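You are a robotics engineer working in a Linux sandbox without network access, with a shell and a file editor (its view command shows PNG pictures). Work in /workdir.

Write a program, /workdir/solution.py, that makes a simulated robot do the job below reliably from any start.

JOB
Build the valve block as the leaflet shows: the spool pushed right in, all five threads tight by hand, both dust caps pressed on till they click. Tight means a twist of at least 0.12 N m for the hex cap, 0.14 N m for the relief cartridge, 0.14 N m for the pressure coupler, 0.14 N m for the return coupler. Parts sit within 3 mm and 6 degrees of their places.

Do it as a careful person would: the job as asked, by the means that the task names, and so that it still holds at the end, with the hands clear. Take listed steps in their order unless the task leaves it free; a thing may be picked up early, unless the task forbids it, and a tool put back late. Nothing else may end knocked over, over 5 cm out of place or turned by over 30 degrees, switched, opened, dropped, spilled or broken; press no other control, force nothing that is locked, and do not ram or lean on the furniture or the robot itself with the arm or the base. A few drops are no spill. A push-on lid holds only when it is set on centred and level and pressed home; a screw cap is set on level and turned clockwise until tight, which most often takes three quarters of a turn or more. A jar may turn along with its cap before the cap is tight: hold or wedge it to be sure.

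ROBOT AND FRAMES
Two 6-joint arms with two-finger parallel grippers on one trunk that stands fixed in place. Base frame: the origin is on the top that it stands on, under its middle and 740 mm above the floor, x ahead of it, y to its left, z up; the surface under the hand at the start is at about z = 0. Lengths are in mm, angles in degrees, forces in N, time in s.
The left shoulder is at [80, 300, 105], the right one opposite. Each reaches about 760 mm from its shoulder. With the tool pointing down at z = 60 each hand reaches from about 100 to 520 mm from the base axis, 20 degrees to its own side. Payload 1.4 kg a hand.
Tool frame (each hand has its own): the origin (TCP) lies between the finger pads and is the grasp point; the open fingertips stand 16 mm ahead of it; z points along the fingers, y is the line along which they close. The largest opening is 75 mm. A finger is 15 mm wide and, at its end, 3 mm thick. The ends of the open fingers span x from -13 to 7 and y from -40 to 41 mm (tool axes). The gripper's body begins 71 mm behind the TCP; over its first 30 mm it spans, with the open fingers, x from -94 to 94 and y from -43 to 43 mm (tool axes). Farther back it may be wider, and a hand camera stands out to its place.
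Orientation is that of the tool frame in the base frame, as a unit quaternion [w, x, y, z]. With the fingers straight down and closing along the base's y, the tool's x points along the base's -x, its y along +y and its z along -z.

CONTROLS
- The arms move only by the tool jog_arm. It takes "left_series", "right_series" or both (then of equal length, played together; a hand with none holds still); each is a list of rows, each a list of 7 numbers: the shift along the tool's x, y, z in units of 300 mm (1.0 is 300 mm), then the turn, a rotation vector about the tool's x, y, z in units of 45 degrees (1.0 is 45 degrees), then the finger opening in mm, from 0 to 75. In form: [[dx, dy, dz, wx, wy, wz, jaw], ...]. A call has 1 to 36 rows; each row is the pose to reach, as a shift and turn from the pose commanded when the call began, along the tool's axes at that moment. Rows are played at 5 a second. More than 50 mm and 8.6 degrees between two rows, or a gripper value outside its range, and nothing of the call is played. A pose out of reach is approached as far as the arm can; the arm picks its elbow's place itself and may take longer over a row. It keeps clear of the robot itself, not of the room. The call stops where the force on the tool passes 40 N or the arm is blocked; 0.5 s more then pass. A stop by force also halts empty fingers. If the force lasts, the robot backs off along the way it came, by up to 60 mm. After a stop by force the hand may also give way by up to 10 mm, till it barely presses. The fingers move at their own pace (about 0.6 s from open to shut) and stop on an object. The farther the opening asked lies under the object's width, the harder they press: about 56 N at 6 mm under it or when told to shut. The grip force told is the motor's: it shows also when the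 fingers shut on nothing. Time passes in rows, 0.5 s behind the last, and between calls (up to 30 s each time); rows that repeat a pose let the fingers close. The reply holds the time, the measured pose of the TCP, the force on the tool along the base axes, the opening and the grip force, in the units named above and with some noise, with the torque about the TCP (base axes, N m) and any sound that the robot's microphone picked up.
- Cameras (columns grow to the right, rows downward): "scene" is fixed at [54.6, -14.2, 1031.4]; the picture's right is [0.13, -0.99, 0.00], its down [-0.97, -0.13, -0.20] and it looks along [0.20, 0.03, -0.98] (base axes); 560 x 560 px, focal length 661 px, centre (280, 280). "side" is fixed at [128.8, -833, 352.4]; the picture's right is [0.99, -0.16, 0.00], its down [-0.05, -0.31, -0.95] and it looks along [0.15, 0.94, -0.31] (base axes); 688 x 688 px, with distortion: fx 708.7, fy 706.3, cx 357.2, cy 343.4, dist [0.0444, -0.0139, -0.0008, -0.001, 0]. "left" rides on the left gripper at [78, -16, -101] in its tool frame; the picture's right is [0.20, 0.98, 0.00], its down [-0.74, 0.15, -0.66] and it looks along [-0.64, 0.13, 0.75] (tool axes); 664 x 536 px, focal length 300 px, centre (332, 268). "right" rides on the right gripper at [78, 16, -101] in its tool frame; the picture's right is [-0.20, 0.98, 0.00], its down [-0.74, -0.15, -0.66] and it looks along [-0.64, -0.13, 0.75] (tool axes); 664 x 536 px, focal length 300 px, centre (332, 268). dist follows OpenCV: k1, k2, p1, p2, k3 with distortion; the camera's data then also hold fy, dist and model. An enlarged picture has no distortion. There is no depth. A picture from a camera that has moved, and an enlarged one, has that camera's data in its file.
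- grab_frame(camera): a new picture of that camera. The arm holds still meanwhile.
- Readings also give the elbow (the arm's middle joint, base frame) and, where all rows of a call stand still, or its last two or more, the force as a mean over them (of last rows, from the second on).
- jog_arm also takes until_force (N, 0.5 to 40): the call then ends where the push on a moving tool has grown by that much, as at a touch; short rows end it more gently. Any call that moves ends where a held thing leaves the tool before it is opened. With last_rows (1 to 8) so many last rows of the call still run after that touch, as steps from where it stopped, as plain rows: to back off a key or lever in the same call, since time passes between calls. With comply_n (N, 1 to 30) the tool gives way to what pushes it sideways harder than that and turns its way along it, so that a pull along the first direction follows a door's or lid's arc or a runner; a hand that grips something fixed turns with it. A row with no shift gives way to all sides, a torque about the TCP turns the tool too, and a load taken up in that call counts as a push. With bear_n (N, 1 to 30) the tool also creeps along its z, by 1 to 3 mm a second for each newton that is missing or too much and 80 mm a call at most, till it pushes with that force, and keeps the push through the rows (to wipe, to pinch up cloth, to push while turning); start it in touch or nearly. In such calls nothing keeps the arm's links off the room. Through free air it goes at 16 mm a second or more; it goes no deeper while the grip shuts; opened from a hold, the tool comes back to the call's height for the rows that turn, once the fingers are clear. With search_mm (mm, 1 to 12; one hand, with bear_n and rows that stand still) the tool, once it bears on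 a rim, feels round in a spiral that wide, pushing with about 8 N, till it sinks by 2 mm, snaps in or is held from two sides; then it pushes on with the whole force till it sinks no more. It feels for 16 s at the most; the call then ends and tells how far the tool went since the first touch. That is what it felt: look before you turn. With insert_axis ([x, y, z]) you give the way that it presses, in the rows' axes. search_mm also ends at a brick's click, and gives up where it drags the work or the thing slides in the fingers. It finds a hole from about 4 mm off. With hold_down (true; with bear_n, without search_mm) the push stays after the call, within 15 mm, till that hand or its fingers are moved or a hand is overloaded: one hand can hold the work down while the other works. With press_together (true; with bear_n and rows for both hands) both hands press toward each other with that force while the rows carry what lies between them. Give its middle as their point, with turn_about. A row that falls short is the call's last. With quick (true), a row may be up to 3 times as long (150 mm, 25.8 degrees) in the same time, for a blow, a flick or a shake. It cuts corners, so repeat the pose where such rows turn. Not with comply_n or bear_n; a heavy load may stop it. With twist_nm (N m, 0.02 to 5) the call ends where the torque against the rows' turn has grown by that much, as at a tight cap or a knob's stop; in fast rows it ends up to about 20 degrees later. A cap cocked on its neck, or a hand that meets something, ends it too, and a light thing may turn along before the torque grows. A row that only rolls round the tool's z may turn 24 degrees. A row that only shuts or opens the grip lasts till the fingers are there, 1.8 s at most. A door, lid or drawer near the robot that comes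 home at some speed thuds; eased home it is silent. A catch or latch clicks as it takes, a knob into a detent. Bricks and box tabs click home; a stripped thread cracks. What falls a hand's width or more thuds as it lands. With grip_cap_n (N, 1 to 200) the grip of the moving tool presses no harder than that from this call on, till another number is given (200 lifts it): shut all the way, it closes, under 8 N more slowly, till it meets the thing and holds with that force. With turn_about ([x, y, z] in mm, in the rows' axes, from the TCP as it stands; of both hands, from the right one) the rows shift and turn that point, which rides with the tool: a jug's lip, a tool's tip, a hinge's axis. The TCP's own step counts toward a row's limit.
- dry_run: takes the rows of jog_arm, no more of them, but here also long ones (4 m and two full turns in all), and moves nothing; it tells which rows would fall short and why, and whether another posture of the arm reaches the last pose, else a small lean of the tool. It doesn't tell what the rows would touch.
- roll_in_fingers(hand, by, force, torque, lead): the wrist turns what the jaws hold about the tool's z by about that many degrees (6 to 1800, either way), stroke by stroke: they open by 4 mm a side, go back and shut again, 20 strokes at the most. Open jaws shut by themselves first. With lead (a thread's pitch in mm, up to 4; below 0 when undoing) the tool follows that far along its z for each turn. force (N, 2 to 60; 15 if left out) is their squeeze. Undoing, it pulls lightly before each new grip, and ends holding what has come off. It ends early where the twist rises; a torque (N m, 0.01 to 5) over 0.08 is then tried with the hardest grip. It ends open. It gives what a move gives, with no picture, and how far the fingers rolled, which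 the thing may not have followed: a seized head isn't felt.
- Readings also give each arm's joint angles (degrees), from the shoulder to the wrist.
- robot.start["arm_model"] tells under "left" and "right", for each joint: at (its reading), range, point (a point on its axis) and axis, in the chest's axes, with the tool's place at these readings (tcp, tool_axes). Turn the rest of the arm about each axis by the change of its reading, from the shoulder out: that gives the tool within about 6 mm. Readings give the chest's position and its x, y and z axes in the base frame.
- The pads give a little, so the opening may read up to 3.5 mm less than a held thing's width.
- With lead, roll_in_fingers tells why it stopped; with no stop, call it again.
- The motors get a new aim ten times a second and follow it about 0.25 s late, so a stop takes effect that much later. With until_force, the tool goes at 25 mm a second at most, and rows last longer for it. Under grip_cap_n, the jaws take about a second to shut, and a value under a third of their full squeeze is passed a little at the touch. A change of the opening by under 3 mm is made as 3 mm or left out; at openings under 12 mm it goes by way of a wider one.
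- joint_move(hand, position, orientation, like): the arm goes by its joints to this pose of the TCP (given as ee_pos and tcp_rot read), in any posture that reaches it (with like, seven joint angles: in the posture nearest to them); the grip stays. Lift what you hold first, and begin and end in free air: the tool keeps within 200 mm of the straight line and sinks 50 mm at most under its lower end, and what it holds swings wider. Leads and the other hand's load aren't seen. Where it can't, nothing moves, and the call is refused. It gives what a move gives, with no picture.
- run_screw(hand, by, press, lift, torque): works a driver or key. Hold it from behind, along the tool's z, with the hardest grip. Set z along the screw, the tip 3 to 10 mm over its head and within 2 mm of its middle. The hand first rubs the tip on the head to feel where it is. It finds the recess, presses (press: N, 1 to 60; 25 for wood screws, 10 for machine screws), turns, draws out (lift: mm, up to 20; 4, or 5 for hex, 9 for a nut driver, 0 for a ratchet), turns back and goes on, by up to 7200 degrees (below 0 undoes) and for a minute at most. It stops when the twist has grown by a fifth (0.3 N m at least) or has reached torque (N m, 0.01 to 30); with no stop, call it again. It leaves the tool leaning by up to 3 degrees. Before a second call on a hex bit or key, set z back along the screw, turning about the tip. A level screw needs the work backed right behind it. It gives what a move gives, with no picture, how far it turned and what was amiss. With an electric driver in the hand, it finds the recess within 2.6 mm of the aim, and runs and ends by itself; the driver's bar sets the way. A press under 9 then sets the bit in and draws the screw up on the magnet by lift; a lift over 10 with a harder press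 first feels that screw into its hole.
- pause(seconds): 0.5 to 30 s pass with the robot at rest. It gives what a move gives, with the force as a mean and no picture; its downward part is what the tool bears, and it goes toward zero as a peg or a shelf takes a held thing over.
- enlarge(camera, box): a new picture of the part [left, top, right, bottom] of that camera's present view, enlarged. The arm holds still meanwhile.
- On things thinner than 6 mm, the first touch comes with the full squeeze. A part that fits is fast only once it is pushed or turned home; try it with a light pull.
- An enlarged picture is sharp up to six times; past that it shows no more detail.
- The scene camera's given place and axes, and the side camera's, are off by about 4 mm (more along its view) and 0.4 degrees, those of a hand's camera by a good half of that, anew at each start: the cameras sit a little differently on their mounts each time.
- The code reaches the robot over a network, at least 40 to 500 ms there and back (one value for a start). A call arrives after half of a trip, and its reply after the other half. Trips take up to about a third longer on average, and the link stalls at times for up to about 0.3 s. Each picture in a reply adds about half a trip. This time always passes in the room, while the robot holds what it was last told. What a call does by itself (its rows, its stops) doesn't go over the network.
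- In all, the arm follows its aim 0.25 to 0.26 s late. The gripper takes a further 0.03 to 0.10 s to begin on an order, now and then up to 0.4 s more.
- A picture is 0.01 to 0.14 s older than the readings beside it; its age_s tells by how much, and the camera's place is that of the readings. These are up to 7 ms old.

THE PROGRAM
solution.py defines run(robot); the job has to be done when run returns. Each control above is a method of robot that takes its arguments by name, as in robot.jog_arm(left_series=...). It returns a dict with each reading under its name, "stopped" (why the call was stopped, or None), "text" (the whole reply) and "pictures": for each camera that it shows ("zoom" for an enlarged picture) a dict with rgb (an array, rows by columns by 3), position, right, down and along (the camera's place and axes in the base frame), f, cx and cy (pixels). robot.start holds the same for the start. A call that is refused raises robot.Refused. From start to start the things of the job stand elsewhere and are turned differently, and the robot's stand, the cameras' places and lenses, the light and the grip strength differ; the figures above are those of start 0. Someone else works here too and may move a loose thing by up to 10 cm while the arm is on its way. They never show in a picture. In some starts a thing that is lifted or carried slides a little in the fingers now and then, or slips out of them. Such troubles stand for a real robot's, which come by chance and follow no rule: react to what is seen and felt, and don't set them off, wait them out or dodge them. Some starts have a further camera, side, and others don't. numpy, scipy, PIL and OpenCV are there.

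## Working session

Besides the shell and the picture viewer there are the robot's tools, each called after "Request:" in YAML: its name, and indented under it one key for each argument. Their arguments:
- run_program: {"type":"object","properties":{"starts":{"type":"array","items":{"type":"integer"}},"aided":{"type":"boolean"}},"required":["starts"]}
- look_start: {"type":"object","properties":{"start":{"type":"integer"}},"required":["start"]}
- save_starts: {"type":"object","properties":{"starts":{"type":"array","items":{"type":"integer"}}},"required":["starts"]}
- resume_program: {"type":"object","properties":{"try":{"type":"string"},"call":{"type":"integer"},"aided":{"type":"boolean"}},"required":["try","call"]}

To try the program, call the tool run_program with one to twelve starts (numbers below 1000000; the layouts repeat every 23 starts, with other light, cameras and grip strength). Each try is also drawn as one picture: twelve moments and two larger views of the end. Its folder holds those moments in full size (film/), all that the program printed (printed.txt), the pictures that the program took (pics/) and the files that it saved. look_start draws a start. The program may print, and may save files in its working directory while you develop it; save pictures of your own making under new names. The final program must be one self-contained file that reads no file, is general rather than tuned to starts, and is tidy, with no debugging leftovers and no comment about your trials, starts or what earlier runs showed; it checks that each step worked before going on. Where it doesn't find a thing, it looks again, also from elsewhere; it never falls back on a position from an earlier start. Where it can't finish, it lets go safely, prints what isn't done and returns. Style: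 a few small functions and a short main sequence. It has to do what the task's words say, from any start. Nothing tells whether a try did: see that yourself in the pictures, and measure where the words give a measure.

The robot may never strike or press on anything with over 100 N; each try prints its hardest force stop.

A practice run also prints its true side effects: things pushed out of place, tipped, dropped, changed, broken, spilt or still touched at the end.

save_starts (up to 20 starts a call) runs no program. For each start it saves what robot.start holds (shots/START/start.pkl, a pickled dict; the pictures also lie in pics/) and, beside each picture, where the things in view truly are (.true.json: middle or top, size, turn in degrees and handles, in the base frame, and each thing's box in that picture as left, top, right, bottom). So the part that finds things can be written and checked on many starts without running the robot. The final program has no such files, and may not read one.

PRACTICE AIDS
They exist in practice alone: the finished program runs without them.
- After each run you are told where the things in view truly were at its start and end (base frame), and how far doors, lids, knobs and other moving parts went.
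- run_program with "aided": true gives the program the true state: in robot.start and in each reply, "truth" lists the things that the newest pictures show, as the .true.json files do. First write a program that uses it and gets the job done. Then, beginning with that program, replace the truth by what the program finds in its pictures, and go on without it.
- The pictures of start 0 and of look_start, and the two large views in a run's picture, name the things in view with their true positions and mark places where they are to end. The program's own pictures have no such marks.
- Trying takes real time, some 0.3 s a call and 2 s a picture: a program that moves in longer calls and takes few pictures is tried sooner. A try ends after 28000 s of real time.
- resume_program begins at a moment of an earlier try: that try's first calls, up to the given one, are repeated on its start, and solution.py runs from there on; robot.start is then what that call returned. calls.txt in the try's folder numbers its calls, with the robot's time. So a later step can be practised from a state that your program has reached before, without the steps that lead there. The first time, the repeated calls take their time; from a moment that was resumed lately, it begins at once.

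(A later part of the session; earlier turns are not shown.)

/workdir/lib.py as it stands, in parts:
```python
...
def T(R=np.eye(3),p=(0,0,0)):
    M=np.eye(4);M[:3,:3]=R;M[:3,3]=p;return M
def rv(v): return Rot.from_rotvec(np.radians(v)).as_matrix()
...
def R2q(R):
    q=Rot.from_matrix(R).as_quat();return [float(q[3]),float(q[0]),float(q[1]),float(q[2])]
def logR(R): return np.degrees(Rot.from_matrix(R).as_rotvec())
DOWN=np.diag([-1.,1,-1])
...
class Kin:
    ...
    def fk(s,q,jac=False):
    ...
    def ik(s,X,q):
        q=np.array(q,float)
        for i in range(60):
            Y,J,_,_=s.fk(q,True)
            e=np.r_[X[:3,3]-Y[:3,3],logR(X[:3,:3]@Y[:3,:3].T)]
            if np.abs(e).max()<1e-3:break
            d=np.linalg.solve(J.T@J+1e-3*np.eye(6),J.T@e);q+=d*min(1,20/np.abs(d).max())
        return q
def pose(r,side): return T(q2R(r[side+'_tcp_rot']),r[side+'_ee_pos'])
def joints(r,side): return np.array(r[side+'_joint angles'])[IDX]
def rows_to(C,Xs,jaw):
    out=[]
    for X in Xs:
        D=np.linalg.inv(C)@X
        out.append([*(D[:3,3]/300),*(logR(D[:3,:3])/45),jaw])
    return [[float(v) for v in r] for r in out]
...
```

Request:
run_program:
  starts: [0]

```text
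start 0: the program ran to its end; ended at 28 s after 35 calls; force stops 0; side effects: none; picture: runs/004_start0/film.png
truly, at the start (base frame, mm): poppet middle [389.0, 129.0, 9.0], turned -5.0 degrees; poppet spring middle [403.0, 54.0, 8.0], turned 37.0 degrees; poppet middle [198.0, -43.0, 9.0], turned -176.0 degrees; poppet spring middle [195.0, 34.0, 7.0], turned 87.0 degrees; control spool middle [225.0, -218.0, 23.0], turned 180.0 degrees; hex cap middle [325.0, 252.0, 18.0], turned -90.0 degrees; hex cap middle [380.0, 198.0, 10.0], turned 44.0 degrees; relief cartridge middle [140.0, 18.0, 13.0], turned 26.0 degrees; pressure coupler middle [280.0, -345.0, 12.0], turned 114.0 degrees; return coupler middle [409.0, -194.0, 14.0], turned -2.0 degrees; dust cap middle [174.0, 306.0, 9.0], turned 26.0 degrees; dust cap middle [222.0, 357.0, 11.0], turned 74.0 degrees; valve block middle [275.0, 30.0, 34.0], turned -90.0 degrees; leaflet middle [597.0, 7.0, 133.0], turned -72.0 degrees; seal box middle [703.0, 445.0, 30.0], turned -100.0 degrees; carton middle [695.0, -480.0, 55.0], turned -89.0 degrees
truly, at the end (base frame, mm): poppet middle [389.0, 129.0, 9.0], turned -5.0 degrees; poppet spring middle [403.0, 54.0, 8.0], turned 37.0 degrees; poppet middle [198.0, -43.0, 9.0], turned -176.0 degrees; poppet spring middle [195.0, 34.0, 7.0], turned 87.0 degrees; control spool middle [225.0, -218.0, 23.0], turned 180.0 degrees; hex cap middle [325.0, 252.0, 18.0], turned -90.0 degrees; hex cap middle [380.0, 198.0, 10.0], turned 44.0 degrees; relief cartridge middle [140.0, 18.0, 13.0], turned 26.0 degrees; pressure coupler middle [280.0, -345.0, 12.0], turned 114.0 degrees; return coupler middle [409.0, -194.0, 14.0], turned -2.0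 degrees; dust cap middle [174.0, 306.0, 9.0], turned 26.0 degrees; dust cap middle [222.0, 357.0, 11.0], turned 74.0 degrees; valve block middle [275.0, 30.0, 34.0], turned -90.0 degrees; leaflet middle [597.0, 7.0, 133.0], turned -72.0 degrees; carton middle [695.0, -480.0, 55.0], turned -89.0 degrees
 [0.09 0.34 0.23] F [-3.3, 3.6, -3.3] [] 12.6
(0, -10, 0) t18.4 dp [-1.3  0.9 -0.1] dr [-0.14  0.29 -0.13] dq [-0.09 -0.25  0.36  0.   -0.3  -0.22] fk [-0.08  0.15 -0.09] F [-1.9, 2.1, -2.2] [] 13.2
(0, 0, 10) t19.2 dp [-0.7 -0.3  1.5] dr [-0.36  0.01 -0.13] dq [ 0.   -0.26 -0.05  0.07 -0.27 -0.13] fk [ 0.28  0.42 -0.01] F [-0.6, 0.4, -0.7] [] 13.7
(0, 0, 1) t20.0 dp [-0.6 -0.3  0.5] dr [-0.36  0.01 -0.13] dq [-0.01 -0.27  0.19 -0.17 -0.27 -0.14] fk [ 0.18  0.42 -0.01] F [-1.8, 2.0, -0.6] [] 14.2
(0, 0, -2) t20.9 dp [-0.5 -0.4  2.4] dr [-0.36  0.01 -0.13] dq [-0.01 -0.18 -0.35  0.29 -0.27 -0.14] fk [0.39 0.23 0.01] F [0.5, 0.8, 0.7] [] 14.7
(0, 0, -2) t21.7 dp [-0.3 -0.6  3.2] dr [-0.36  0.01 -0.13] dq [-0.01 -0.1  -0.64  0.5  -0.27 -0.14] fk [-0.06 -0.05 -0.1 ] F [0.9, -0.2, 1.7] [] 15.2
(0, 0, -2) t22.5 dp [-0.1 -0.8  3.2] dr [-0.36  0.01 -0.13] dq [-0.01 -0.04 -0.72  0.51 -0.27 -0.14] fk [-0.38  0.26 -0.21] F [1.4, 0.2, 0.2] [] 15.7
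(0, 0, -2) t23.3 dp [-0.4 -0.6  2.7] dr [-0.36  0.01 -0.13] dq [ 0.01 -0.14 -0.48  0.37 -0.27 -0.13] fk [ 0.08 -0.08  0.15] F [2.5, -2.7, 2.0] [] 16.7
(0, 0, -2) t24.1 dp [-0.5 -0.2  2. ] dr [-0.32  0.12 -0.13] dq [-0.05 -0.14 -0.3   0.3  -0.31 -0.19] fk [-0.24 -0.08  0.37] F [1.1, -0.2, 0.6] [] 17.2
(0, 0, -10) t24.9 dp [ 0.1 -0.1  1.4] dr [-0.28  0.23  0.01] dq [-0.18  0.01 -0.34  0.29 -0.36 -0.16] fk [0.08 0.26 0.51] F [-0.1, -0.9, 1.2] [] 17.7
(0, 0, -10) t25.8 dp [ 0.2 -0.3  0.9] dr [-0.14  0.29  0.01] dq [-0.14  0.19 -0.42  0.35 -0.3  -0.12] fk [-0.45  0.15  0.09] F [-0.4, -0.9, 0.3] [] 18.2
(0, 0, 40) t26.6 dp [-1.5 -0.2  2.8] dr [-0.51 -0.06 -0.13] dq [ 0.06 -0.49 -0.09  0.18 -0.33 -0.07] fk [ 0.04 -0.32  0.4 ] F [-2.5, 3.6, -1.9] [] 18.8
(0, 0, 0) t27.4 dp [-1.5 -0.3  2.9] dr [-0.51 -0.06 -0.13] dq [ 0.07 -0.47 -0.13  0.2  -0.33 -0.06] fk [ 0.04 -0.22  0.3 ] F [-2.4, 2.2, -1.6] [] 19.3
(0, 0, 0) t28.2 dp [-1.5 -0.3  2.9] dr [-0.51 -0.06 -0.13] dq [ 0.07 -0.47 -0.13  0.2  -0.33 -0.06] fk [ 0.04 -0.22  0.3 ] F [-1.6, 1.5, -2.2] [] 19.8
left hand would fall short: row 1 (row 1: joint 4 at its end (1 is at the shoulder); short by 22.0 mm and 0.0 degrees; no clear posture reaches the last pose from here; it does with the tool turned by [1.0, -15.0, 0.0] degrees about the base axes)
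left hand would fall short: row 1 (row 1: joint 4 at its end (1 is at the shoulder); short by 429.0 mm and 0.0 degrees; no clear posture reaches the last pose from here) dict_keys(['stopped', 'text', 'left hand would fall short', 'pictures'])
```

```bash
cd /workdir; head -c 6500 runs/004_start0/printed.txt; python3 -c "
import sys,os
for p in sys.path:
    if os.path.isdir(p) and 'site' in p: print(os.listdir(p))"
```

```text
/workdir/runs/004_start0
time: 1.3
left_ee_pos: [282.8, 97.2, 137.6]
left_tcp_rot: [0.002, 0.346, 0.938, -0.003]
left_force: [2.0, -1.0, 1.1]
left_ft_torque: [-0.05, -0.03, -0.06]
left_opening: 75.0
left_finger_force: 0.0
left_joint angles: [41.9, 15.9, 0.0, 83.4, 80.4, 89.7, 1.4]
left_elbow: [129.0, 238.0, 359.0]
right_ee_pos: [397.0, -296.1, 120.8]
right_tcp_rot: [-0.016, 0.002, 1.0, 0.003]
right_force: [0.4, -0.4, -0.4]
right_ft_torque: [-0.03, 0.03, -0.01]
right_opening: 75.0
right_finger_force: 0.0
right_joint angles: [0.4, 26.3, 0.0, 73.4, 82.1, 89.7, 0.6]
right_elbow: [197.1, -299.0, 341.9]
chest position: [-0.0, 0.0, 105.1]
chest axes: [[1.0, 0.0, 0.0], [0.0, 1.0, 0.0], [0.0, 0.0, 1.0]]
dict_keys(['stopped', 'text', 'time', 'left_ee_pos', 'left_tcp_rot', 'left_force', 'left_ft_torque', 'left_opening', 'left_finger_force', 'left_joint angles', 'left_elbow', 'right_ee_pos', 'right_tcp_rot', 'right_force', 'right_ft_torque', 'right_opening', 'right_finger_force', 'right_joint angles', 'right_elbow', 'chest position', 'chest axes', 'pictures']) 0.9531025886535645
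jm t1.3 dp [ 2.8 -2.8 -2.4] dr [-0.4 -0.1 -0.5] dq [-0.02  0.55 -0.21 -0.68 -0.23 -0.51] fk [-0.03  0.33  0.56] F [2.0, -1.0, 1.1] [] 1.0
pause t2.9 dp [ 2.1 -2.8 -2. ] dr [-0.36  0.01 -0.5 ] dq [ 0.04  0.53 -0.27 -0.5  -0.28 -0.45] fk [ 0.27 -0.12  0.16] F [2.1, -1.3, 1.1] [] 1.8
time: 3.7
left_ee_pos: [286.9, 98.3, 140.9]
left_tcp_rot: [0.001, 0.343, 0.939, -0.003]
left_force: [-5.2, 3.0, -2.7]
left_ft_torque: [-0.03, 0.02, 0.01]
left_opening: 75.0
left_finger_force: 0.1
left_joint angles: [41.3, 16.6, 0.0, 81.9, 81.3, 89.7, 1.2]
left_elbow: [132.0, 237.1, 358.1]
right_ee_pos: [397.0, -296.0, 120.8]
right_tcp_rot: [-0.016, 0.002, 1.0, 0.003]
right_force: [0.5, 0.3, -0.4]
right_ft_torque: [-0.03, 0.01, -0.01]
right_opening: 75.0
right_finger_force: 0.0
right_joint angles: [0.4, 26.3, 0.0, 73.4, 82.1, 89.7, 0.6]
right_elbow: [197.1, -299.0, 341.9]
left joints allow a turn about the tool's z of: [120.0, -120.0]
chest position: [-0.0, 0.0, 105.1]
chest axes: [[1.0, 0.0, 0.0], [0.0, 1.0, 0.0], [0.0, 0.0, 1.0]]
(10, 0, 0) t3.7 dp [-3.1 -1.7  0.9] dr [-0.36  0.01 -0.13] dq [ 0.43 -0.49  0.39 -0.14 -0.28  0.3 ] fk [-0.13  0.12 -0.06] F [-5.2, 3.0, -2.7] [] 2.3
(1, 0, 0) t4.5 dp [-3.3 -1.5  0.1] dr [-0.36  0.01  0.01] dq [ 0.41 -0.57  0.68 -0.34 -0.28  0.42] fk [-0.15  0.04  0.11] F [-2.7, 0.9, -1.0] [] 2.8
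(1, 0, 0) t5.3 dp [-3.3 -1.3  1. ] dr [-0.36  0.01  0.01] dq [ 0.38 -0.58  0.5  -0.14 -0.28  0.4 ] fk [0.15 0.21 0.32] F [-2.8, 2.4, -1.9] [] 3.3
(-1, 0, 0) t6.2 dp [-2.3 -1.3  1. ] dr [-0.36  0.01  0.01] dq [ 0.27 -0.41  0.27 -0.09 -0.28  0.29] fk [0.15 0.21 0.32] F [-2.6, 2.5, -1.0] [] 4.4
(-1, 0, 0) t7.0 dp [-1.6 -1.1  1.1] dr [-0.32  0.12  0.01] dq [ 0.15 -0.21  0.    0.08 -0.32  0.17] fk [ 0.1  -0.39  0.22] F [-2.8, 1.9, -1.9] [] 4.9
(-1, 0, 0) t7.8 dp [-0.8 -1.3  1.1] dr [-0.32  0.12 -0.13] dq [ 0.11 -0.04 -0.22  0.14 -0.32 -0.02] fk [-0.03  0.   -0.14] F [0.1, 0.4, 0.9] [] 5.4
(-2, 0, 0) t8.6 dp [ 0.6 -1.7  0.8] dr [-0.32  0.12 -0.24] dq [ 0.02  0.26 -0.55  0.16 -0.32 -0.22] fk [-0.11  0.3   0.29] F [1.7, -0.6, 1.3] [] 5.9
(-2, 0, 0) t9.4 dp [ 1.5 -1.3 -0.5] dr [-0.1   0.4  -0.24] dq [-0.13  0.68 -0.72  0.28 -0.34 -0.38] fk [ 0.09 -0.03  0.43] F [1.7, -1.3, 0.7] [] 6.4
(-2, 0, 0) t10.2 dp [ 0.9 -0.3 -1.3] dr [ 0.09  0.58 -0.13] dq [-0.2   0.65 -0.45  0.3  -0.32 -0.33] fk [0.43 0.06 0.05] F [1.8, -1.9, 1.6] [] 6.9
(-2, 0, 0) t11.1 dp [ 1.3 -0.6 -2.1] dr [ 0.13  0.69 -0.13] dq [-0.23  0.85 -0.5   0.25 -0.36 -0.36] fk [-0.39  0.1   0.01] F [3.7, -2.3, 2.2] [] 7.4
(-10, 0, 0) t11.9 dp [ 0.2 -0.9 -1.2] dr [ 0.09  0.58 -0.13] dq [-0.06  0.61 -0.4   0.28 -0.33 -0.19] fk [-0.02 -0.13  0.39] F [2.2, -0.6, 0.3] [] 8.5
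(0, 10, 0) t12.7 dp [-1.2 -3.9 -1.9] dr [ 0.13  0.69 -0.13] dq [ 0.48  0.92 -0.59  0.26 -0.37  0.34] fk [0.34 0.03 0.29] F [1.6, -2.4, 0.7] [] 9.0
(0, 1, 0) t13.5 dp [-0.9 -3.3 -1.2] dr [0.09 0.58 0.01] dq [ 0.37  0.78 -0.6   0.3  -0.32  0.38] fk [ 0.09 -0.17 -0.2 ] F [2.0, -2.9, 1.2] [] 9.5
(0, -1, 0) t14.3 dp [-1.  -2.5 -1.3] dr [0.09 0.58 0.01] dq [ 0.28  0.65 -0.41  0.25 -0.32  0.29] fk [ 0.19  0.03 -0.1 ] F [1.7, -2.2, 1.6] [] 10.0
(0, -2, 0) t15.1 dp [-1.7 -1.5 -1.1] dr [ 0.09  0.58 -0.24] dq [ 0.26  0.38 -0.13  0.24 -0.32  0.02] fk [ 0.17  0.24 -0.3 ] F [0.6, -0.4, 0.4] [] 10.5
(0, -2, 0) t15.9 dp [-1.9  0.2 -1.1] dr [ 0.09  0.58 -0.24] dq [ 0.07  0.09  0.23  0.17 -0.32 -0.18] fk [0.01 0.19 0.14] F [0.4, 0.4, -0.1] [] 11.0
(0, -2, 0) t16.8 dp [-1.5  1.3  0. ] dr [-0.1   0.4  -0.13] dq [-0.15 -0.23  0.33  0.13 -0.34 -0.28] fk [ 0.04 -0.18  0.12] F [-1.2, 2.9, -1.7] [] 11.6
(0, -2, 0) t17.6 dp [-1.1  0.8  0.4] dr [-0.14  0.29 -0.13] dq [-0.1  -0.18  0.16  0.15 -0.3  -0.24] fk [0.09 0.34 0.23] F [-3.3, 3.6, -3.3] [] 12.6
(0, -10, 0) t18.4 dp [-1.3  0.9 -0.1] dr [-0.14  0.29 -0.13] dq [-0.09 -0.25  0.36  0.   -0.3  -0.22] fk [-0.08  0.15 -0.09] F [-1.9, 2.1, -2.2] [] 13.2
(0, 0, 10) t19.2 dp [-0.7 -0.3  1.5] dr [-0.36  0.01 -0.13] dq [ 0.   -0.26 -0.05  0.07 -0.27 -0.13] fk [ 0.28  0.42 -0.01] F [-0.6, 0.4, -0.7] [] 13.7
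(0, 0, 1) t20.0 dp [-0.6 -0.3  0.5] dr [-0.36  0.01 -0.13] dq [-0.01 -0.27  0.19 -0.17 -0.27 -0.14] fk [ 0.18  0.42 -0.01] F [-1.8, 2.0, -0.6] [] 14.2
(0, 0, -2) t20.9 dp [-0.5 -0.4  2.4] dr [-0.36  0.01 -0.13] dq [-0.01 -0.18 -0.35  0.29 -0.27 -0.14] fk [0.39 0.23 0.01] F [0.5, 0.8, 0.7] [] 14.7
(0, 0, -2) t21.7 dp [-0.3 -0.6  3.2] dr [-0.36  0.01 -0.13] dq [-0.01 -0.1  -0.64  0.5  -0.27 -0.14] fk [-0.06 -0.05 -0.1 ] F [0.9, -0.2, 1.7] [] 15.2
(0, 0, -2) t22.5 dp [-0.1 -0.8  3.2] dr [-0.36  0.01 -0.13] dq [-0.01 -0.04 -0.72  0.51 -0.27 -0.14] fk [-0.38  0.26 -0.21] F [1.4, 0.2, 0.2] [] 15.7
(0, 0, -2) t23.3 dp [-0.4 -0.6  2.7] dr [-0.36  0.01 -0.13] dq [ 0.01 -0.14 -0.48  0.37 -0.27 -0.13] fk [ 0.08 -0.08  0.15] F [2.5, -2.7, 2.0] [] 16.7
(0, 0, -2) t24.1 dp [-0.5 -0.2  2. ] dr [-0.32  0.12 -0.13] dq [-0.05 -0.14 -0.3   0.3  -0.31 -0.19] fk [-0.24 -0.08  0.37] F [1.1, -0.2, 0.6] [] 17.2
(0, 0, -10) t24.9 dp [ 0.1 -0.1  1.4] dr [-0.28  0.23  0.01] dq [-0.18  0.01 -0.34  0.29 -0.36 -0.16] fk [0.08 0.26 0.51] F [-0.1, -0.9, 1.2] [] 17.7
(0, 0, -10) t25.8 dp [ 0.2 -0.3  0.9] dr [-0.14  0.29  0.01] dq [-0.14  0.19 -0.42  0.35 -0.3  -0.12] fk [-0.45  0.15  0.09] F [-0.4, -0.9, 0.3] [] 18.2
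(0, 0, 40) t26.6 dp [-1.5 -0.2  2.8] dr [-0.51 -0.06 -0.13] dq [ 0.06 -0.49 -0.09  0.18 -0.33 -0.07] fk [ 0.04 -0.32  0.4 ] F [-2.5, 3.6, -1.9] [] 18.8
(0, 0, 0) t27.4 dp [-1.5 -0.3  2.9] dr [-0.51 -0.06 -0.['numpy.libs', 'mujoco', 'glfw', 'absl', 'numpy', 'mujoco.libs', 'pyopengl-3.1.10.dist-info', 'scipy', 'scipy-1.16.1.dist-info', 'pillow-12.3.0.dist-info', 'fsspec-2024.12.0.dist-info', 'fsspec', 'numpy-2.3.5.dist-info', 'importlib_resources', 'absl_py-2.2.2.dist-info', 'etils', 'glfw-2.10.0.dist-info', 'OpenGL', 'zipp', 'mujoco-3.10.0.dist-info', '__pycache__', 'PIL', 'pillow.libs', 'etils-1.12.0.dist-info', 'typing_extensions-4.15.0.dist-info', 'typing_extensions.py', 'importlib_resources-6.4.4.dist-info', 'zipp-3.21.0.dist-info', 'scipy.libs']
```

```bash
cd /workdir; cat >> lib.py <<'E'
import cv2, json
def loadpic(path):
    path=path[:-4] if path.endswith('.png') else path
    d=json.load(open(path+'.json'));d={k:(np.array(v) if isinstance(v,list) else v) for k,v in d.items()}
    d['rgb']=cv2.imread(path+'.png')[:,:,::-1].copy();return d
def camT(p):
    return T(Rot.from_matrix(np.c_[p['right'],p['down'],p['along']]).as_matrix(),p['position'])
def proj(p,P,C=None):
    C=camT(p) if C is None else C
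    v=(np.asarray(P,float)-C[:3,3])@C[:3,:3]
    x,y=v[...,0]/v[...,2],v[...,1]/v[...,2]
    if p.get('dist') is not None:
        k1,k2,p1,p2,k3=p['dist'];r=x*x+y*y;g=1+r*(k1+r*(k2+r*k3))
        x,y=x*g+2*p1*x*y+p2*(r+2*x*x),y*g+p1*(r+2*y*y)+2*p2*x*y
    return np.stack([p['f']*x+p['cx']-.5,p.get('fy',p['f'])*y+p['cy']-.5],-1)
def rectify(p,o,ex,ey,w,h,res,C=None):
    u,v=np.meshgrid((np.arange(int(w/res))+.5)*res-w/2,h/2-(np.arange(int(h/res))+.5)*res)
    P=np.array(o)+u[...,None]*np.array(ex)+v[...,None]*np.array(ey)
    m=proj(p,P,C).astype(np.float32)
    return cv2.remap(p['rgb'],m[...,0],m[...,1],cv2.INTER_LINEAR)
def grid(im,w,h,res,step=10):
    im=im.copy()
    for k in range(-int(w/2/step),int(w/2/step)+1):
        x=int((k*step+w/2)/res);ov=im.copy();cv2.line(ov,(x,0),(x,im.shape[0]),(255,255,0),1);im=cv2.addWeighted(ov,.3,im,.7,0);cv2.putText(im,str(k*step),(x+1,10),0,.35,(255,255,0))
    for k in range(-int(h/2/step),int(h/2/step)+1):
        y=int((h/2-k*step)/res);ov=im.copy();cv2.line(ov,(0,y),(im.shape[1],y),(255,255,0),1);im=cv2.addWeighted(ov,.3,im,.7,0);cv2.putText(im,str(k*step),(1,y-1),0,.35,(255,255,0))
    return im
def save(path,rgb): cv2.imwrite(path,np.ascontiguousarray(rgb[:,:,::-1]))
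E
python3 - <<'E'
from lib import *
p=loadpic('runs/003_start7/pics/005_zoom')
im=rectify(p,(275,-70,60),(0,-1,0),(1,0,0),200,140,0.15)
save('tmp/a.png',grid(im,200,140,.15))
import pickle
for s in range(40):
    d=pickle.load(open(f'shots/{s}/start.pkl','rb'))
    P=d['pictures']
    print(s,[ (c,np.round(P[c]['position']).astype(int).tolist() if c in('scene','side') else '',round(P[c]['f']),P[c]['rgb'].shape[:2],'D' if 'dist' in P[c] else '') for c in P],d['left_ee_pos'],d['right_ee_pos'])
E
```

```text
0 [('scene', [55, -14, 1031], 661, (560, 560), ''), ('right', '', 300, (536, 664), ''), ('left', '', 300, (536, 664), ''), ('side', [129, -833, 352], 709, (688, 688), 'D')] [397.3, 295.8, 118.6] [397.0, -296.2, 120.8]
1 [('scene', [-100, 114, 1054], 714, (560, 560), ''), ('right', '', 300, (536, 664), ''), ('left', '', 300, (536, 664), ''), ('side', [303, -854, 470], 839, (688, 688), 'D')] [397.2, 296.1, 115.3] [397.7, -296.0, 120.3]
2 [('scene', [-138, -427, 834], 686, (560, 560), ''), ('right', '', 300, (536, 664), ''), ('left', '', 300, (536, 664), ''), ('side', [296, -784, 371], 720, (688, 688), 'D')] [394.0, 296.1, 115.6] [397.1, -296.2, 120.4]
3 [('scene', [-26, -88, 990], 719, (560, 560), ''), ('right', '', 300, (536, 664), ''), ('left', '', 300, (536, 664), ''), ('side', [73, -752, 464], 834, (688, 688), 'D')] [396.9, 295.4, 115.2] [398.1, -296.5, 120.3]
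4 [('scene', [-72, 121, 1097], 630, (560, 560), ''), ('right', '', 300, (536, 664), ''), ('left', '', 300, (536, 664), ''), ('side', [-100, 945, 489], 800, (688, 688), 'D')] [396.4, 296.1, 132.3] [396.8, -295.8, 120.9]
5 [('scene', [-121, 29, 997], 731, (560, 560), ''), ('right', '', 300, (536, 664), ''), ('left', '', 300, (536, 664), ''), ('side', [335, 814, 319], 742, (688, 688), 'D')] [396.7, 295.9, 115.2] [397.7, -295.5, 120.6]
6 [('scene', [-201, 467, 918], 633, (560, 560), ''), ('right', '', 300, (536, 664), ''), ('left', '', 300, (536, 664), ''), ('side', [-590, -1267, 387], 938, (688, 688), 'D')] [396.9, 296.0, 115.5] [396.5, -295.6, 121.3]
7 [('scene', [-148, 35, 1001], 715, (560, 560), ''), ('right', '', 300, (536, 664), ''), ('left', '', 300, (536, 664), ''), ('side', [273, 799, 426], 915, (688, 688), 'D')] [396.9, 296.0, 115.3] [397.3, -296.0, 120.5]
8 [('scene', [111, 124, 1049], 563, (560, 560), ''), ('right', '', 300, (536, 664), ''), ('left', '', 300, (536, 664), ''), ('side', [133, -909, 345], 727, (688, 688), 'D')] [395.3, 295.8, 116.6] [395.7, -295.8, 122.3]
9 [('scene', [-171, -501, 866], 620, (560, 560), ''), ('right', '', 300, (536, 664), ''), ('left', '', 300, (536, 664), ''), ('side', [310, 773, 488], 698, (688, 688), 'D')] [396.8, 296.0, 115.8] [396.6, -295.9, 121.2]
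10 [('scene', [-112, -164, 1071], 603, (560, 560), ''), ('right', '', 300, (536, 664), ''), ('left', '', 300, (536, 664), ''), ('side', [-142, 797, 538], 884, (688, 688), 'D')] [396.5, 295.7, 115.7] [396.3, -295.6, 121.0]
11 [('scene', [-18, 89, 1049], 653, (560, 560), ''), ('right', '', 300, (536, 664), ''), ('left', '', 300, (536, 664), ''), ('side', [382, -923, 332], 878, (688, 688), 'D')] [396.3, 295.8, 122.6] [397.8, -295.7, 127.0]
12 [('scene', [-19, 875, 499], 605, (560, 560), ''), ('right', '', 300, (536, 664), ''), ('left', '', 300, (536, 664), ''), ('side', [-767, 1353, 544], 938, (688, 688), 'D')] [397.9, 296.4, 114.1] [397.2, -295.5, 120.5]
13 [('scene', [-38, 42, 999], 769, (560, 560), ''), ('right', '', 300, (536, 664), ''), ('left', '', 300, (536, 664), ''), ('side', [234, -774, 387], 938, (688, 688), 'D')] [397.3, 295.4, 105.6] [396.4, -296.5, 124.4]
14 [('scene', [178, 35, 1067], 542, (560, 560), ''), ('right', '', 300, (536, 664), ''), ('left', '', 300, (536, 664), ''), ('side', [-270, -527, 550], 756, (688, 688), 'D')] [396.9, 295.9, 104.6] [395.8, -295.9, 122.2]
15 [('scene', [373, -464, 1326], 769, (560, 560), ''), ('right', '', 300, (536, 664), ''), ('left', '', 300, (536, 664), ''), ('side', [-319, -173, 524], 722, (688, 688), 'D')] [388.0, 220.4, 115.4] [397.2, -296.0, 124.9]
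16 [('scene', [276, -94, 1497], 769, (560, 560), ''), ('right', '', 300, (536, 664), ''), ('left', '', 300, (536, 664), ''), ('side', [-408, 932, 486], 913, (688, 688), 'D')] [396.7, 295.8, 109.5] [397.7, -295.9, 119.9]
17 [('scene', [336, 887, 520], 639, (560, 560), ''), ('right', '', 300, (536, 664), ''), ('left', '', 300, (536, 664), ''), ('side', [-454, -939, 645], 915, (688, 688), 'D')] [394.5, 295.6, 116.1] [397.8, -295.5, 120.5]
18 [('scene', [461, 94, 1130], 686, (560, 560), ''), ('right', '', 300, (536, 664), ''), ('left', '', 300, (536, 664), ''), ('side', [18, -1377, 485], 895, (688, 688), 'D')] [397.2, 295.7, 115.7] [397.3, -296.4, 121.4]
19 [('scene', [170, 1015, 332], 636, (560, 560), ''), ('right', '', 300, (536, 664), ''), ('left', '', 300, (536, 664), ''), ('side', [-752, -689, 716], 874, (688, 688), 'D')] [397.1, 296.0, 115.5] [396.9, -296.1, 120.7]
20 [('scene', [-287, -390, 835], 583, (560, 560), ''), ('right', '', 300, (536, 664), ''), ('left', '', 300, (536, 664), ''), ('side', [109, 981, 500], 689, (688, 688), 'D')] [398.3, 295.8, 113.3] [398.0, -295.8, 127.0]
21 [('scene', [6, -265, 1010], 640, (560, 560), ''), ('right', '', 300, (536, 664), ''), ('left', '', 300, (536, 664), ''), ('side', [905, 222, 541], 836, (688, 688), 'D')] [395.6, 295.5, 116.8] [397.0, -296.2, 122.2]
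22 [('scene', [280, -824, 336], 769, (560, 560), ''), ('right', '', 300, (536, 664), ''), ('left', '', 300, (536, 664), ''), ('side', [-234, 867, 336], 727, (688, 688), 'D')] [396.4, 296.0, 114.6] [397.2, -296.4, 120.9]
23 [('scene', [-184, 693, 462], 669, (560, 560), ''), ('right', '', 300, (536, 664), ''), ('left', '', 300, (536, 664), ''), ('side', [39, 10, 1028], 795, (688, 688), 'D')] [397.0, 295.6, 118.5] [396.8, -296.1, 120.8]
24 [('scene', [41, 175, 1081], 740, (560, 560), ''), ('right', '', 300, (536, 664), ''), ('left', '', 300, (536, 664), ''), ('side', [369, -876, 333], 872, (688, 688), 'D')] [397.1, 296.3, 115.4] [398.0, -295.8, 120.5]
25 [('scene', [826, 598, 405], 542, (560, 560), ''), ('right', '', 300, (536, 664), ''), ('left', '', 300, (536, 664), ''), ('side', [-68, 849, 425], 690, (688, 688), 'D')] [394.0, 296.0, 115.9] [397.0, -296.1, 120.6]
26 [('scene', [191, -791, 356], 690, (560, 560), ''), ('right', '', 300, (536, 664), ''), ('left', '', 300, (536, 664), ''), ('side', [-828, 1087, 767], 938, (688, 688), 'D')] [396.8, 295.6, 114.9] [397.8, -296.3, 120.1]
27 [('scene', [-116, -1, 1080], 589, (560, 560), ''), ('right', '', 300, (536, 664), ''), ('left', '', 300, (536, 664), ''), ('side', [-117, 922, 535], 798, (688, 688), 'D')] [396.2, 296.4, 132.1] [397.0, -295.8, 120.9]
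28 [('scene', [-68, 124, 1003], 704, (560, 560), ''), ('right', '', 300, (536, 664), ''), ('left', '', 300, (536, 664), ''), ('side', [-274, 1081, 379], 938, (688, 688), 'D')] [396.8, 296.1, 115.3] [398.2, -295.8, 120.8]
29 [('scene', [-87, 486, 947], 694, (560, 560), ''), ('right', '', 300, (536, 664), ''), ('left', '', 300, (536, 664), ''), ('side', [-307, -1007, 447], 714, (688, 688), 'D')] [396.9, 296.1, 115.6] [396.4, -295.4, 121.2]
30 [('scene', [277, 799, 423], 751, (560, 560), ''), ('right', '', 300, (536, 664), ''), ('left', '', 300, (536, 664), ''), ('side', [-324, 598, 518], 592, (688, 688), 'D')] [397.0, 296.1, 115.4] [397.6, -296.1, 120.9]
31 [('scene', [-18, 65, 1026], 476, (560, 560), ''), ('right', '', 300, (536, 664), ''), ('left', '', 300, (536, 664), ''), ('side', [232, -906, 401], 687, (688, 688), 'D')] [395.3, 295.9, 116.5] [395.7, -295.8, 122.1]
32 [('scene', [249, 809, 383], 545, (560, 560), ''), ('right', '', 300, (536, 664), ''), ('left', '', 300, (536, 664), ''), ('side', [-552, 783, 698], 904, (688, 688), 'D')] [396.6, 296.1, 115.8] [397.0, -295.8, 121.3]
33 [('scene', [202, 901, 437], 754, (560, 560), ''), ('right', '', 300, (536, 664), ''), ('left', '', 300, (536, 664), ''), ('side', [-31, -138, 1100], 732, (688, 688), 'D')] [396.5, 295.6, 115.5] [396.8, -295.7, 121.1]
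34 [('scene', [176, 73, 1083], 690, (560, 560), ''), ('right', '', 300, (536, 664), ''), ('left', '', 300, (536, 664), ''), ('side', [-102, 532, 796], 768, (688, 688), 'D')] [395.9, 296.1, 122.4] [398.0, -295.9, 127.1]
35 [('scene', [-109, -84, 1013], 615, (560, 560), ''), ('right', '', 300, (536, 664), ''), ('left', '', 300, (536, 664), ''), ('side', [-324, 1142, 539], 938, (688, 688), 'D')] [398.0, 296.4, 114.1] [397.5, -295.4, 120.3]
36 [('scene', [-43, -39, 991], 703, (560, 560), ''), ('right', '', 300, (536, 664), ''), ('left', '', 300, (536, 664), ''), ('side', [207, 900, 368], 903, (688, 688), 'D')] [397.5, 295.1, 105.6] [396.6, -296.4, 124.1]
37 [('scene', [47, 9, 1045], 563, (560, 560), ''), ('right', '', 300, (536, 664), ''), ('left', '', 300, (536, 664), ''), ('side', [186, -773, 361], 814, (688, 688), 'D')] [397.0, 295.9, 104.7] [395.9, -295.9, 122.1]
38 [('scene', [-105, -274, 795], 694, (560, 560), ''), ('right', '', 300, (536, 664), ''), ('left', '', 300, (536, 664), ''), ('side', [1198, -376, 509], 787, (688, 688), 'D')] [388.2, 220.4, 115.4] [397.1, -296.0, 124.9]
39 [('scene', [-182, 1047, 493], 625, (560, 560), ''), ('right', '', 300, (536, 664), ''), ('left', '', 300, (536, 664), ''), ('side', [-425, 1720, 720], 938, (688, 688), 'D')] [396.9, 295.6, 109.5] [398.1, -295.8, 120.0]
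```

View /workdir/tmp/a.png

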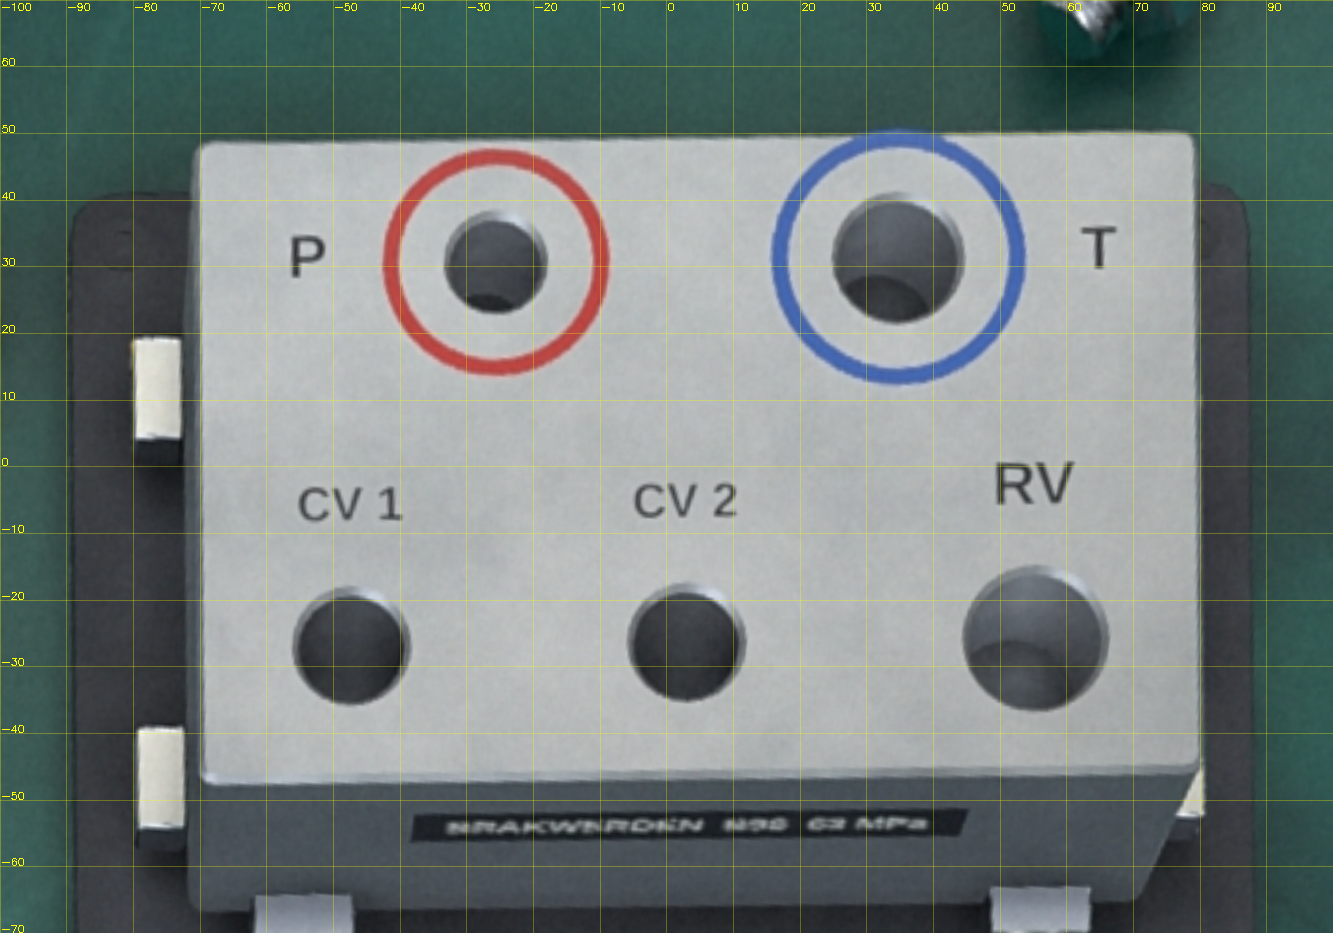

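```bash
cd /workdir; cat >> lib.py <<'E'
class Arm(Kin):
    def __init__(s,robot,side):
        Kin.__init__(s,robot.start,side);s.robot=robot;s.side=side;s.jaw=75.;s.r=robot.start
        p=robot.start['pictures'].get(side)
        s.cam=T(Rot.from_matrix(np.c_[[.2,.98,0],[-.74,.15,-.66],[-.64,.13,.75]] if side=='left' else np.c_[[-.2,.98,0],[-.74,-.15,-.66],[-.64,-.13,.75]]).as_matrix(),[78,-16 if side=='left' else 16,-101])
        s.qc=s.q
    @property
    def X(s): return pose(s.r,s.side)
    @property
    def q(s): return joints(s.r,s.side)
    def sync(s):
        X=s.X;s.qc=s.ik(X,s.q)
        s.r=s.robot.joint_move(hand=s.side,position=[float(v) for v in X[:3,3]],orientation=R2q(X[:3,:3]),like=s.r[s.side+'_joint angles'])
    def play(s,qs,jaw=None,**kw):
        if jaw is not None: s.jaw=jaw
        for i in range(0,len(qs),36):
            part=qs[i:i+36]
            s.r=s.robot.jog_arm(**{s.side+'_series':rows_to(s.fk(s.qc),[s.fk(q) for q in part],s.jaw)},**kw)
            s.qc=np.array(part[-1])
        return s.r
    def goq(s,q,mm=35,deg=7,**kw):
        n=1
        while True:
            qs=[s.qc+(q-s.qc)*k/n for k in range(n+1)];Xs=[s.fk(v) for v in qs]
            m=max(max(np.linalg.norm(A[:3,3]-B[:3,3])/mm,np.linalg.norm(logR(A[:3,:3]@B[:3,:3].T))/deg) for A,B in zip(Xs,Xs[1:]))
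            if m<=1: break
            n=max(n+1,int(n*m))
        return s.play(qs[1:],**kw)
    def ok(s,X,q0=None,margin=3):
        q=s.ik(X,s.qc if q0 is None else q0);Y=s.fk(q)
        good=np.linalg.norm(Y[:3,3]-X[:3,3])<.1 and (q>s.rng[:,0]+margin).all() and (q<s.rng[:,1]-margin).all()
        return q if good else None
E
cat > solution.py <<'E'
import sys,os,time; sys.path.insert(0,'/workdir')
from lib import *
np.set_printoptions(precision=2,suppress=True,linewidth=200)
def run(robot):
    rng=np.random.default_rng(1);log=[];t0=time.time()
    B=[t for t in robot.start['truth'] if t['name']=='valve block'] if 'truth' in robot.start else None
    B=np.array(B[0]['centre']);B[2]=60
    for side in ('left','right'):
        A=Arm(robot,side);A.sync();q0=A.qc.copy();n=0
        while n<16:
            R=rv([0,0,rng.uniform(-180,180)])@rv([0,rng.uniform(0,50)**2/50,0])@rv([0,0,rng.uniform(-180,180)])@DOWN
            d=np.array([rng.uniform(-.3,.3),rng.uniform(-.55,-.3),1]);d/=np.linalg.norm(d)
            Rc=R@A.cam[:3,:3];v=Rc@d
            if v[2]>-.6: continue
            X=T(Rc,B-v*rng.uniform(170,300))@np.linalg.inv(A.cam)
            if X[2,3]<120: continue
            q=A.ok(X,q0)
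            if q is None: continue
            body=np.array([[-90,40,-70],[-90,-40,-70],[80,0,-100],[-130,0,-170],[0,0,16]])
            def clear(q):
                Y=A.fk(q);P=body@Y[:3,:3].T+Y[:3,3]
                return (P[:,2]>95).all() and (P[:,0]<B[0]+170+.3*P[:,2]).all() and (P[:,0]>70).all() and (P[:,1]*(1 if side=='left' else -1)>-150).all()
            if not all(clear(A.qc+(q-A.qc)*k) for k in np.linspace(.2,1,9)): continue
            r=A.goq(q)
            if r['stopped']: print(r['stopped'])
            r=robot.grab_frame(camera=side);n+=1
            p=r['pictures'][side]
            log.append(dict(side=side,qc=A.qc,r={k:v for k,v in A.r.items() if k!='pictures'},p=p))
            print(side,n,A.q-A.qc,round(time.time()-t0,1))
        A.goq(q0)
    print(r['text'],r.keys())
    pickle.dump(dict(start=robot.start,log=log,B=B),open('log.pkl','wb'))
E
```

```text
(no output)
```

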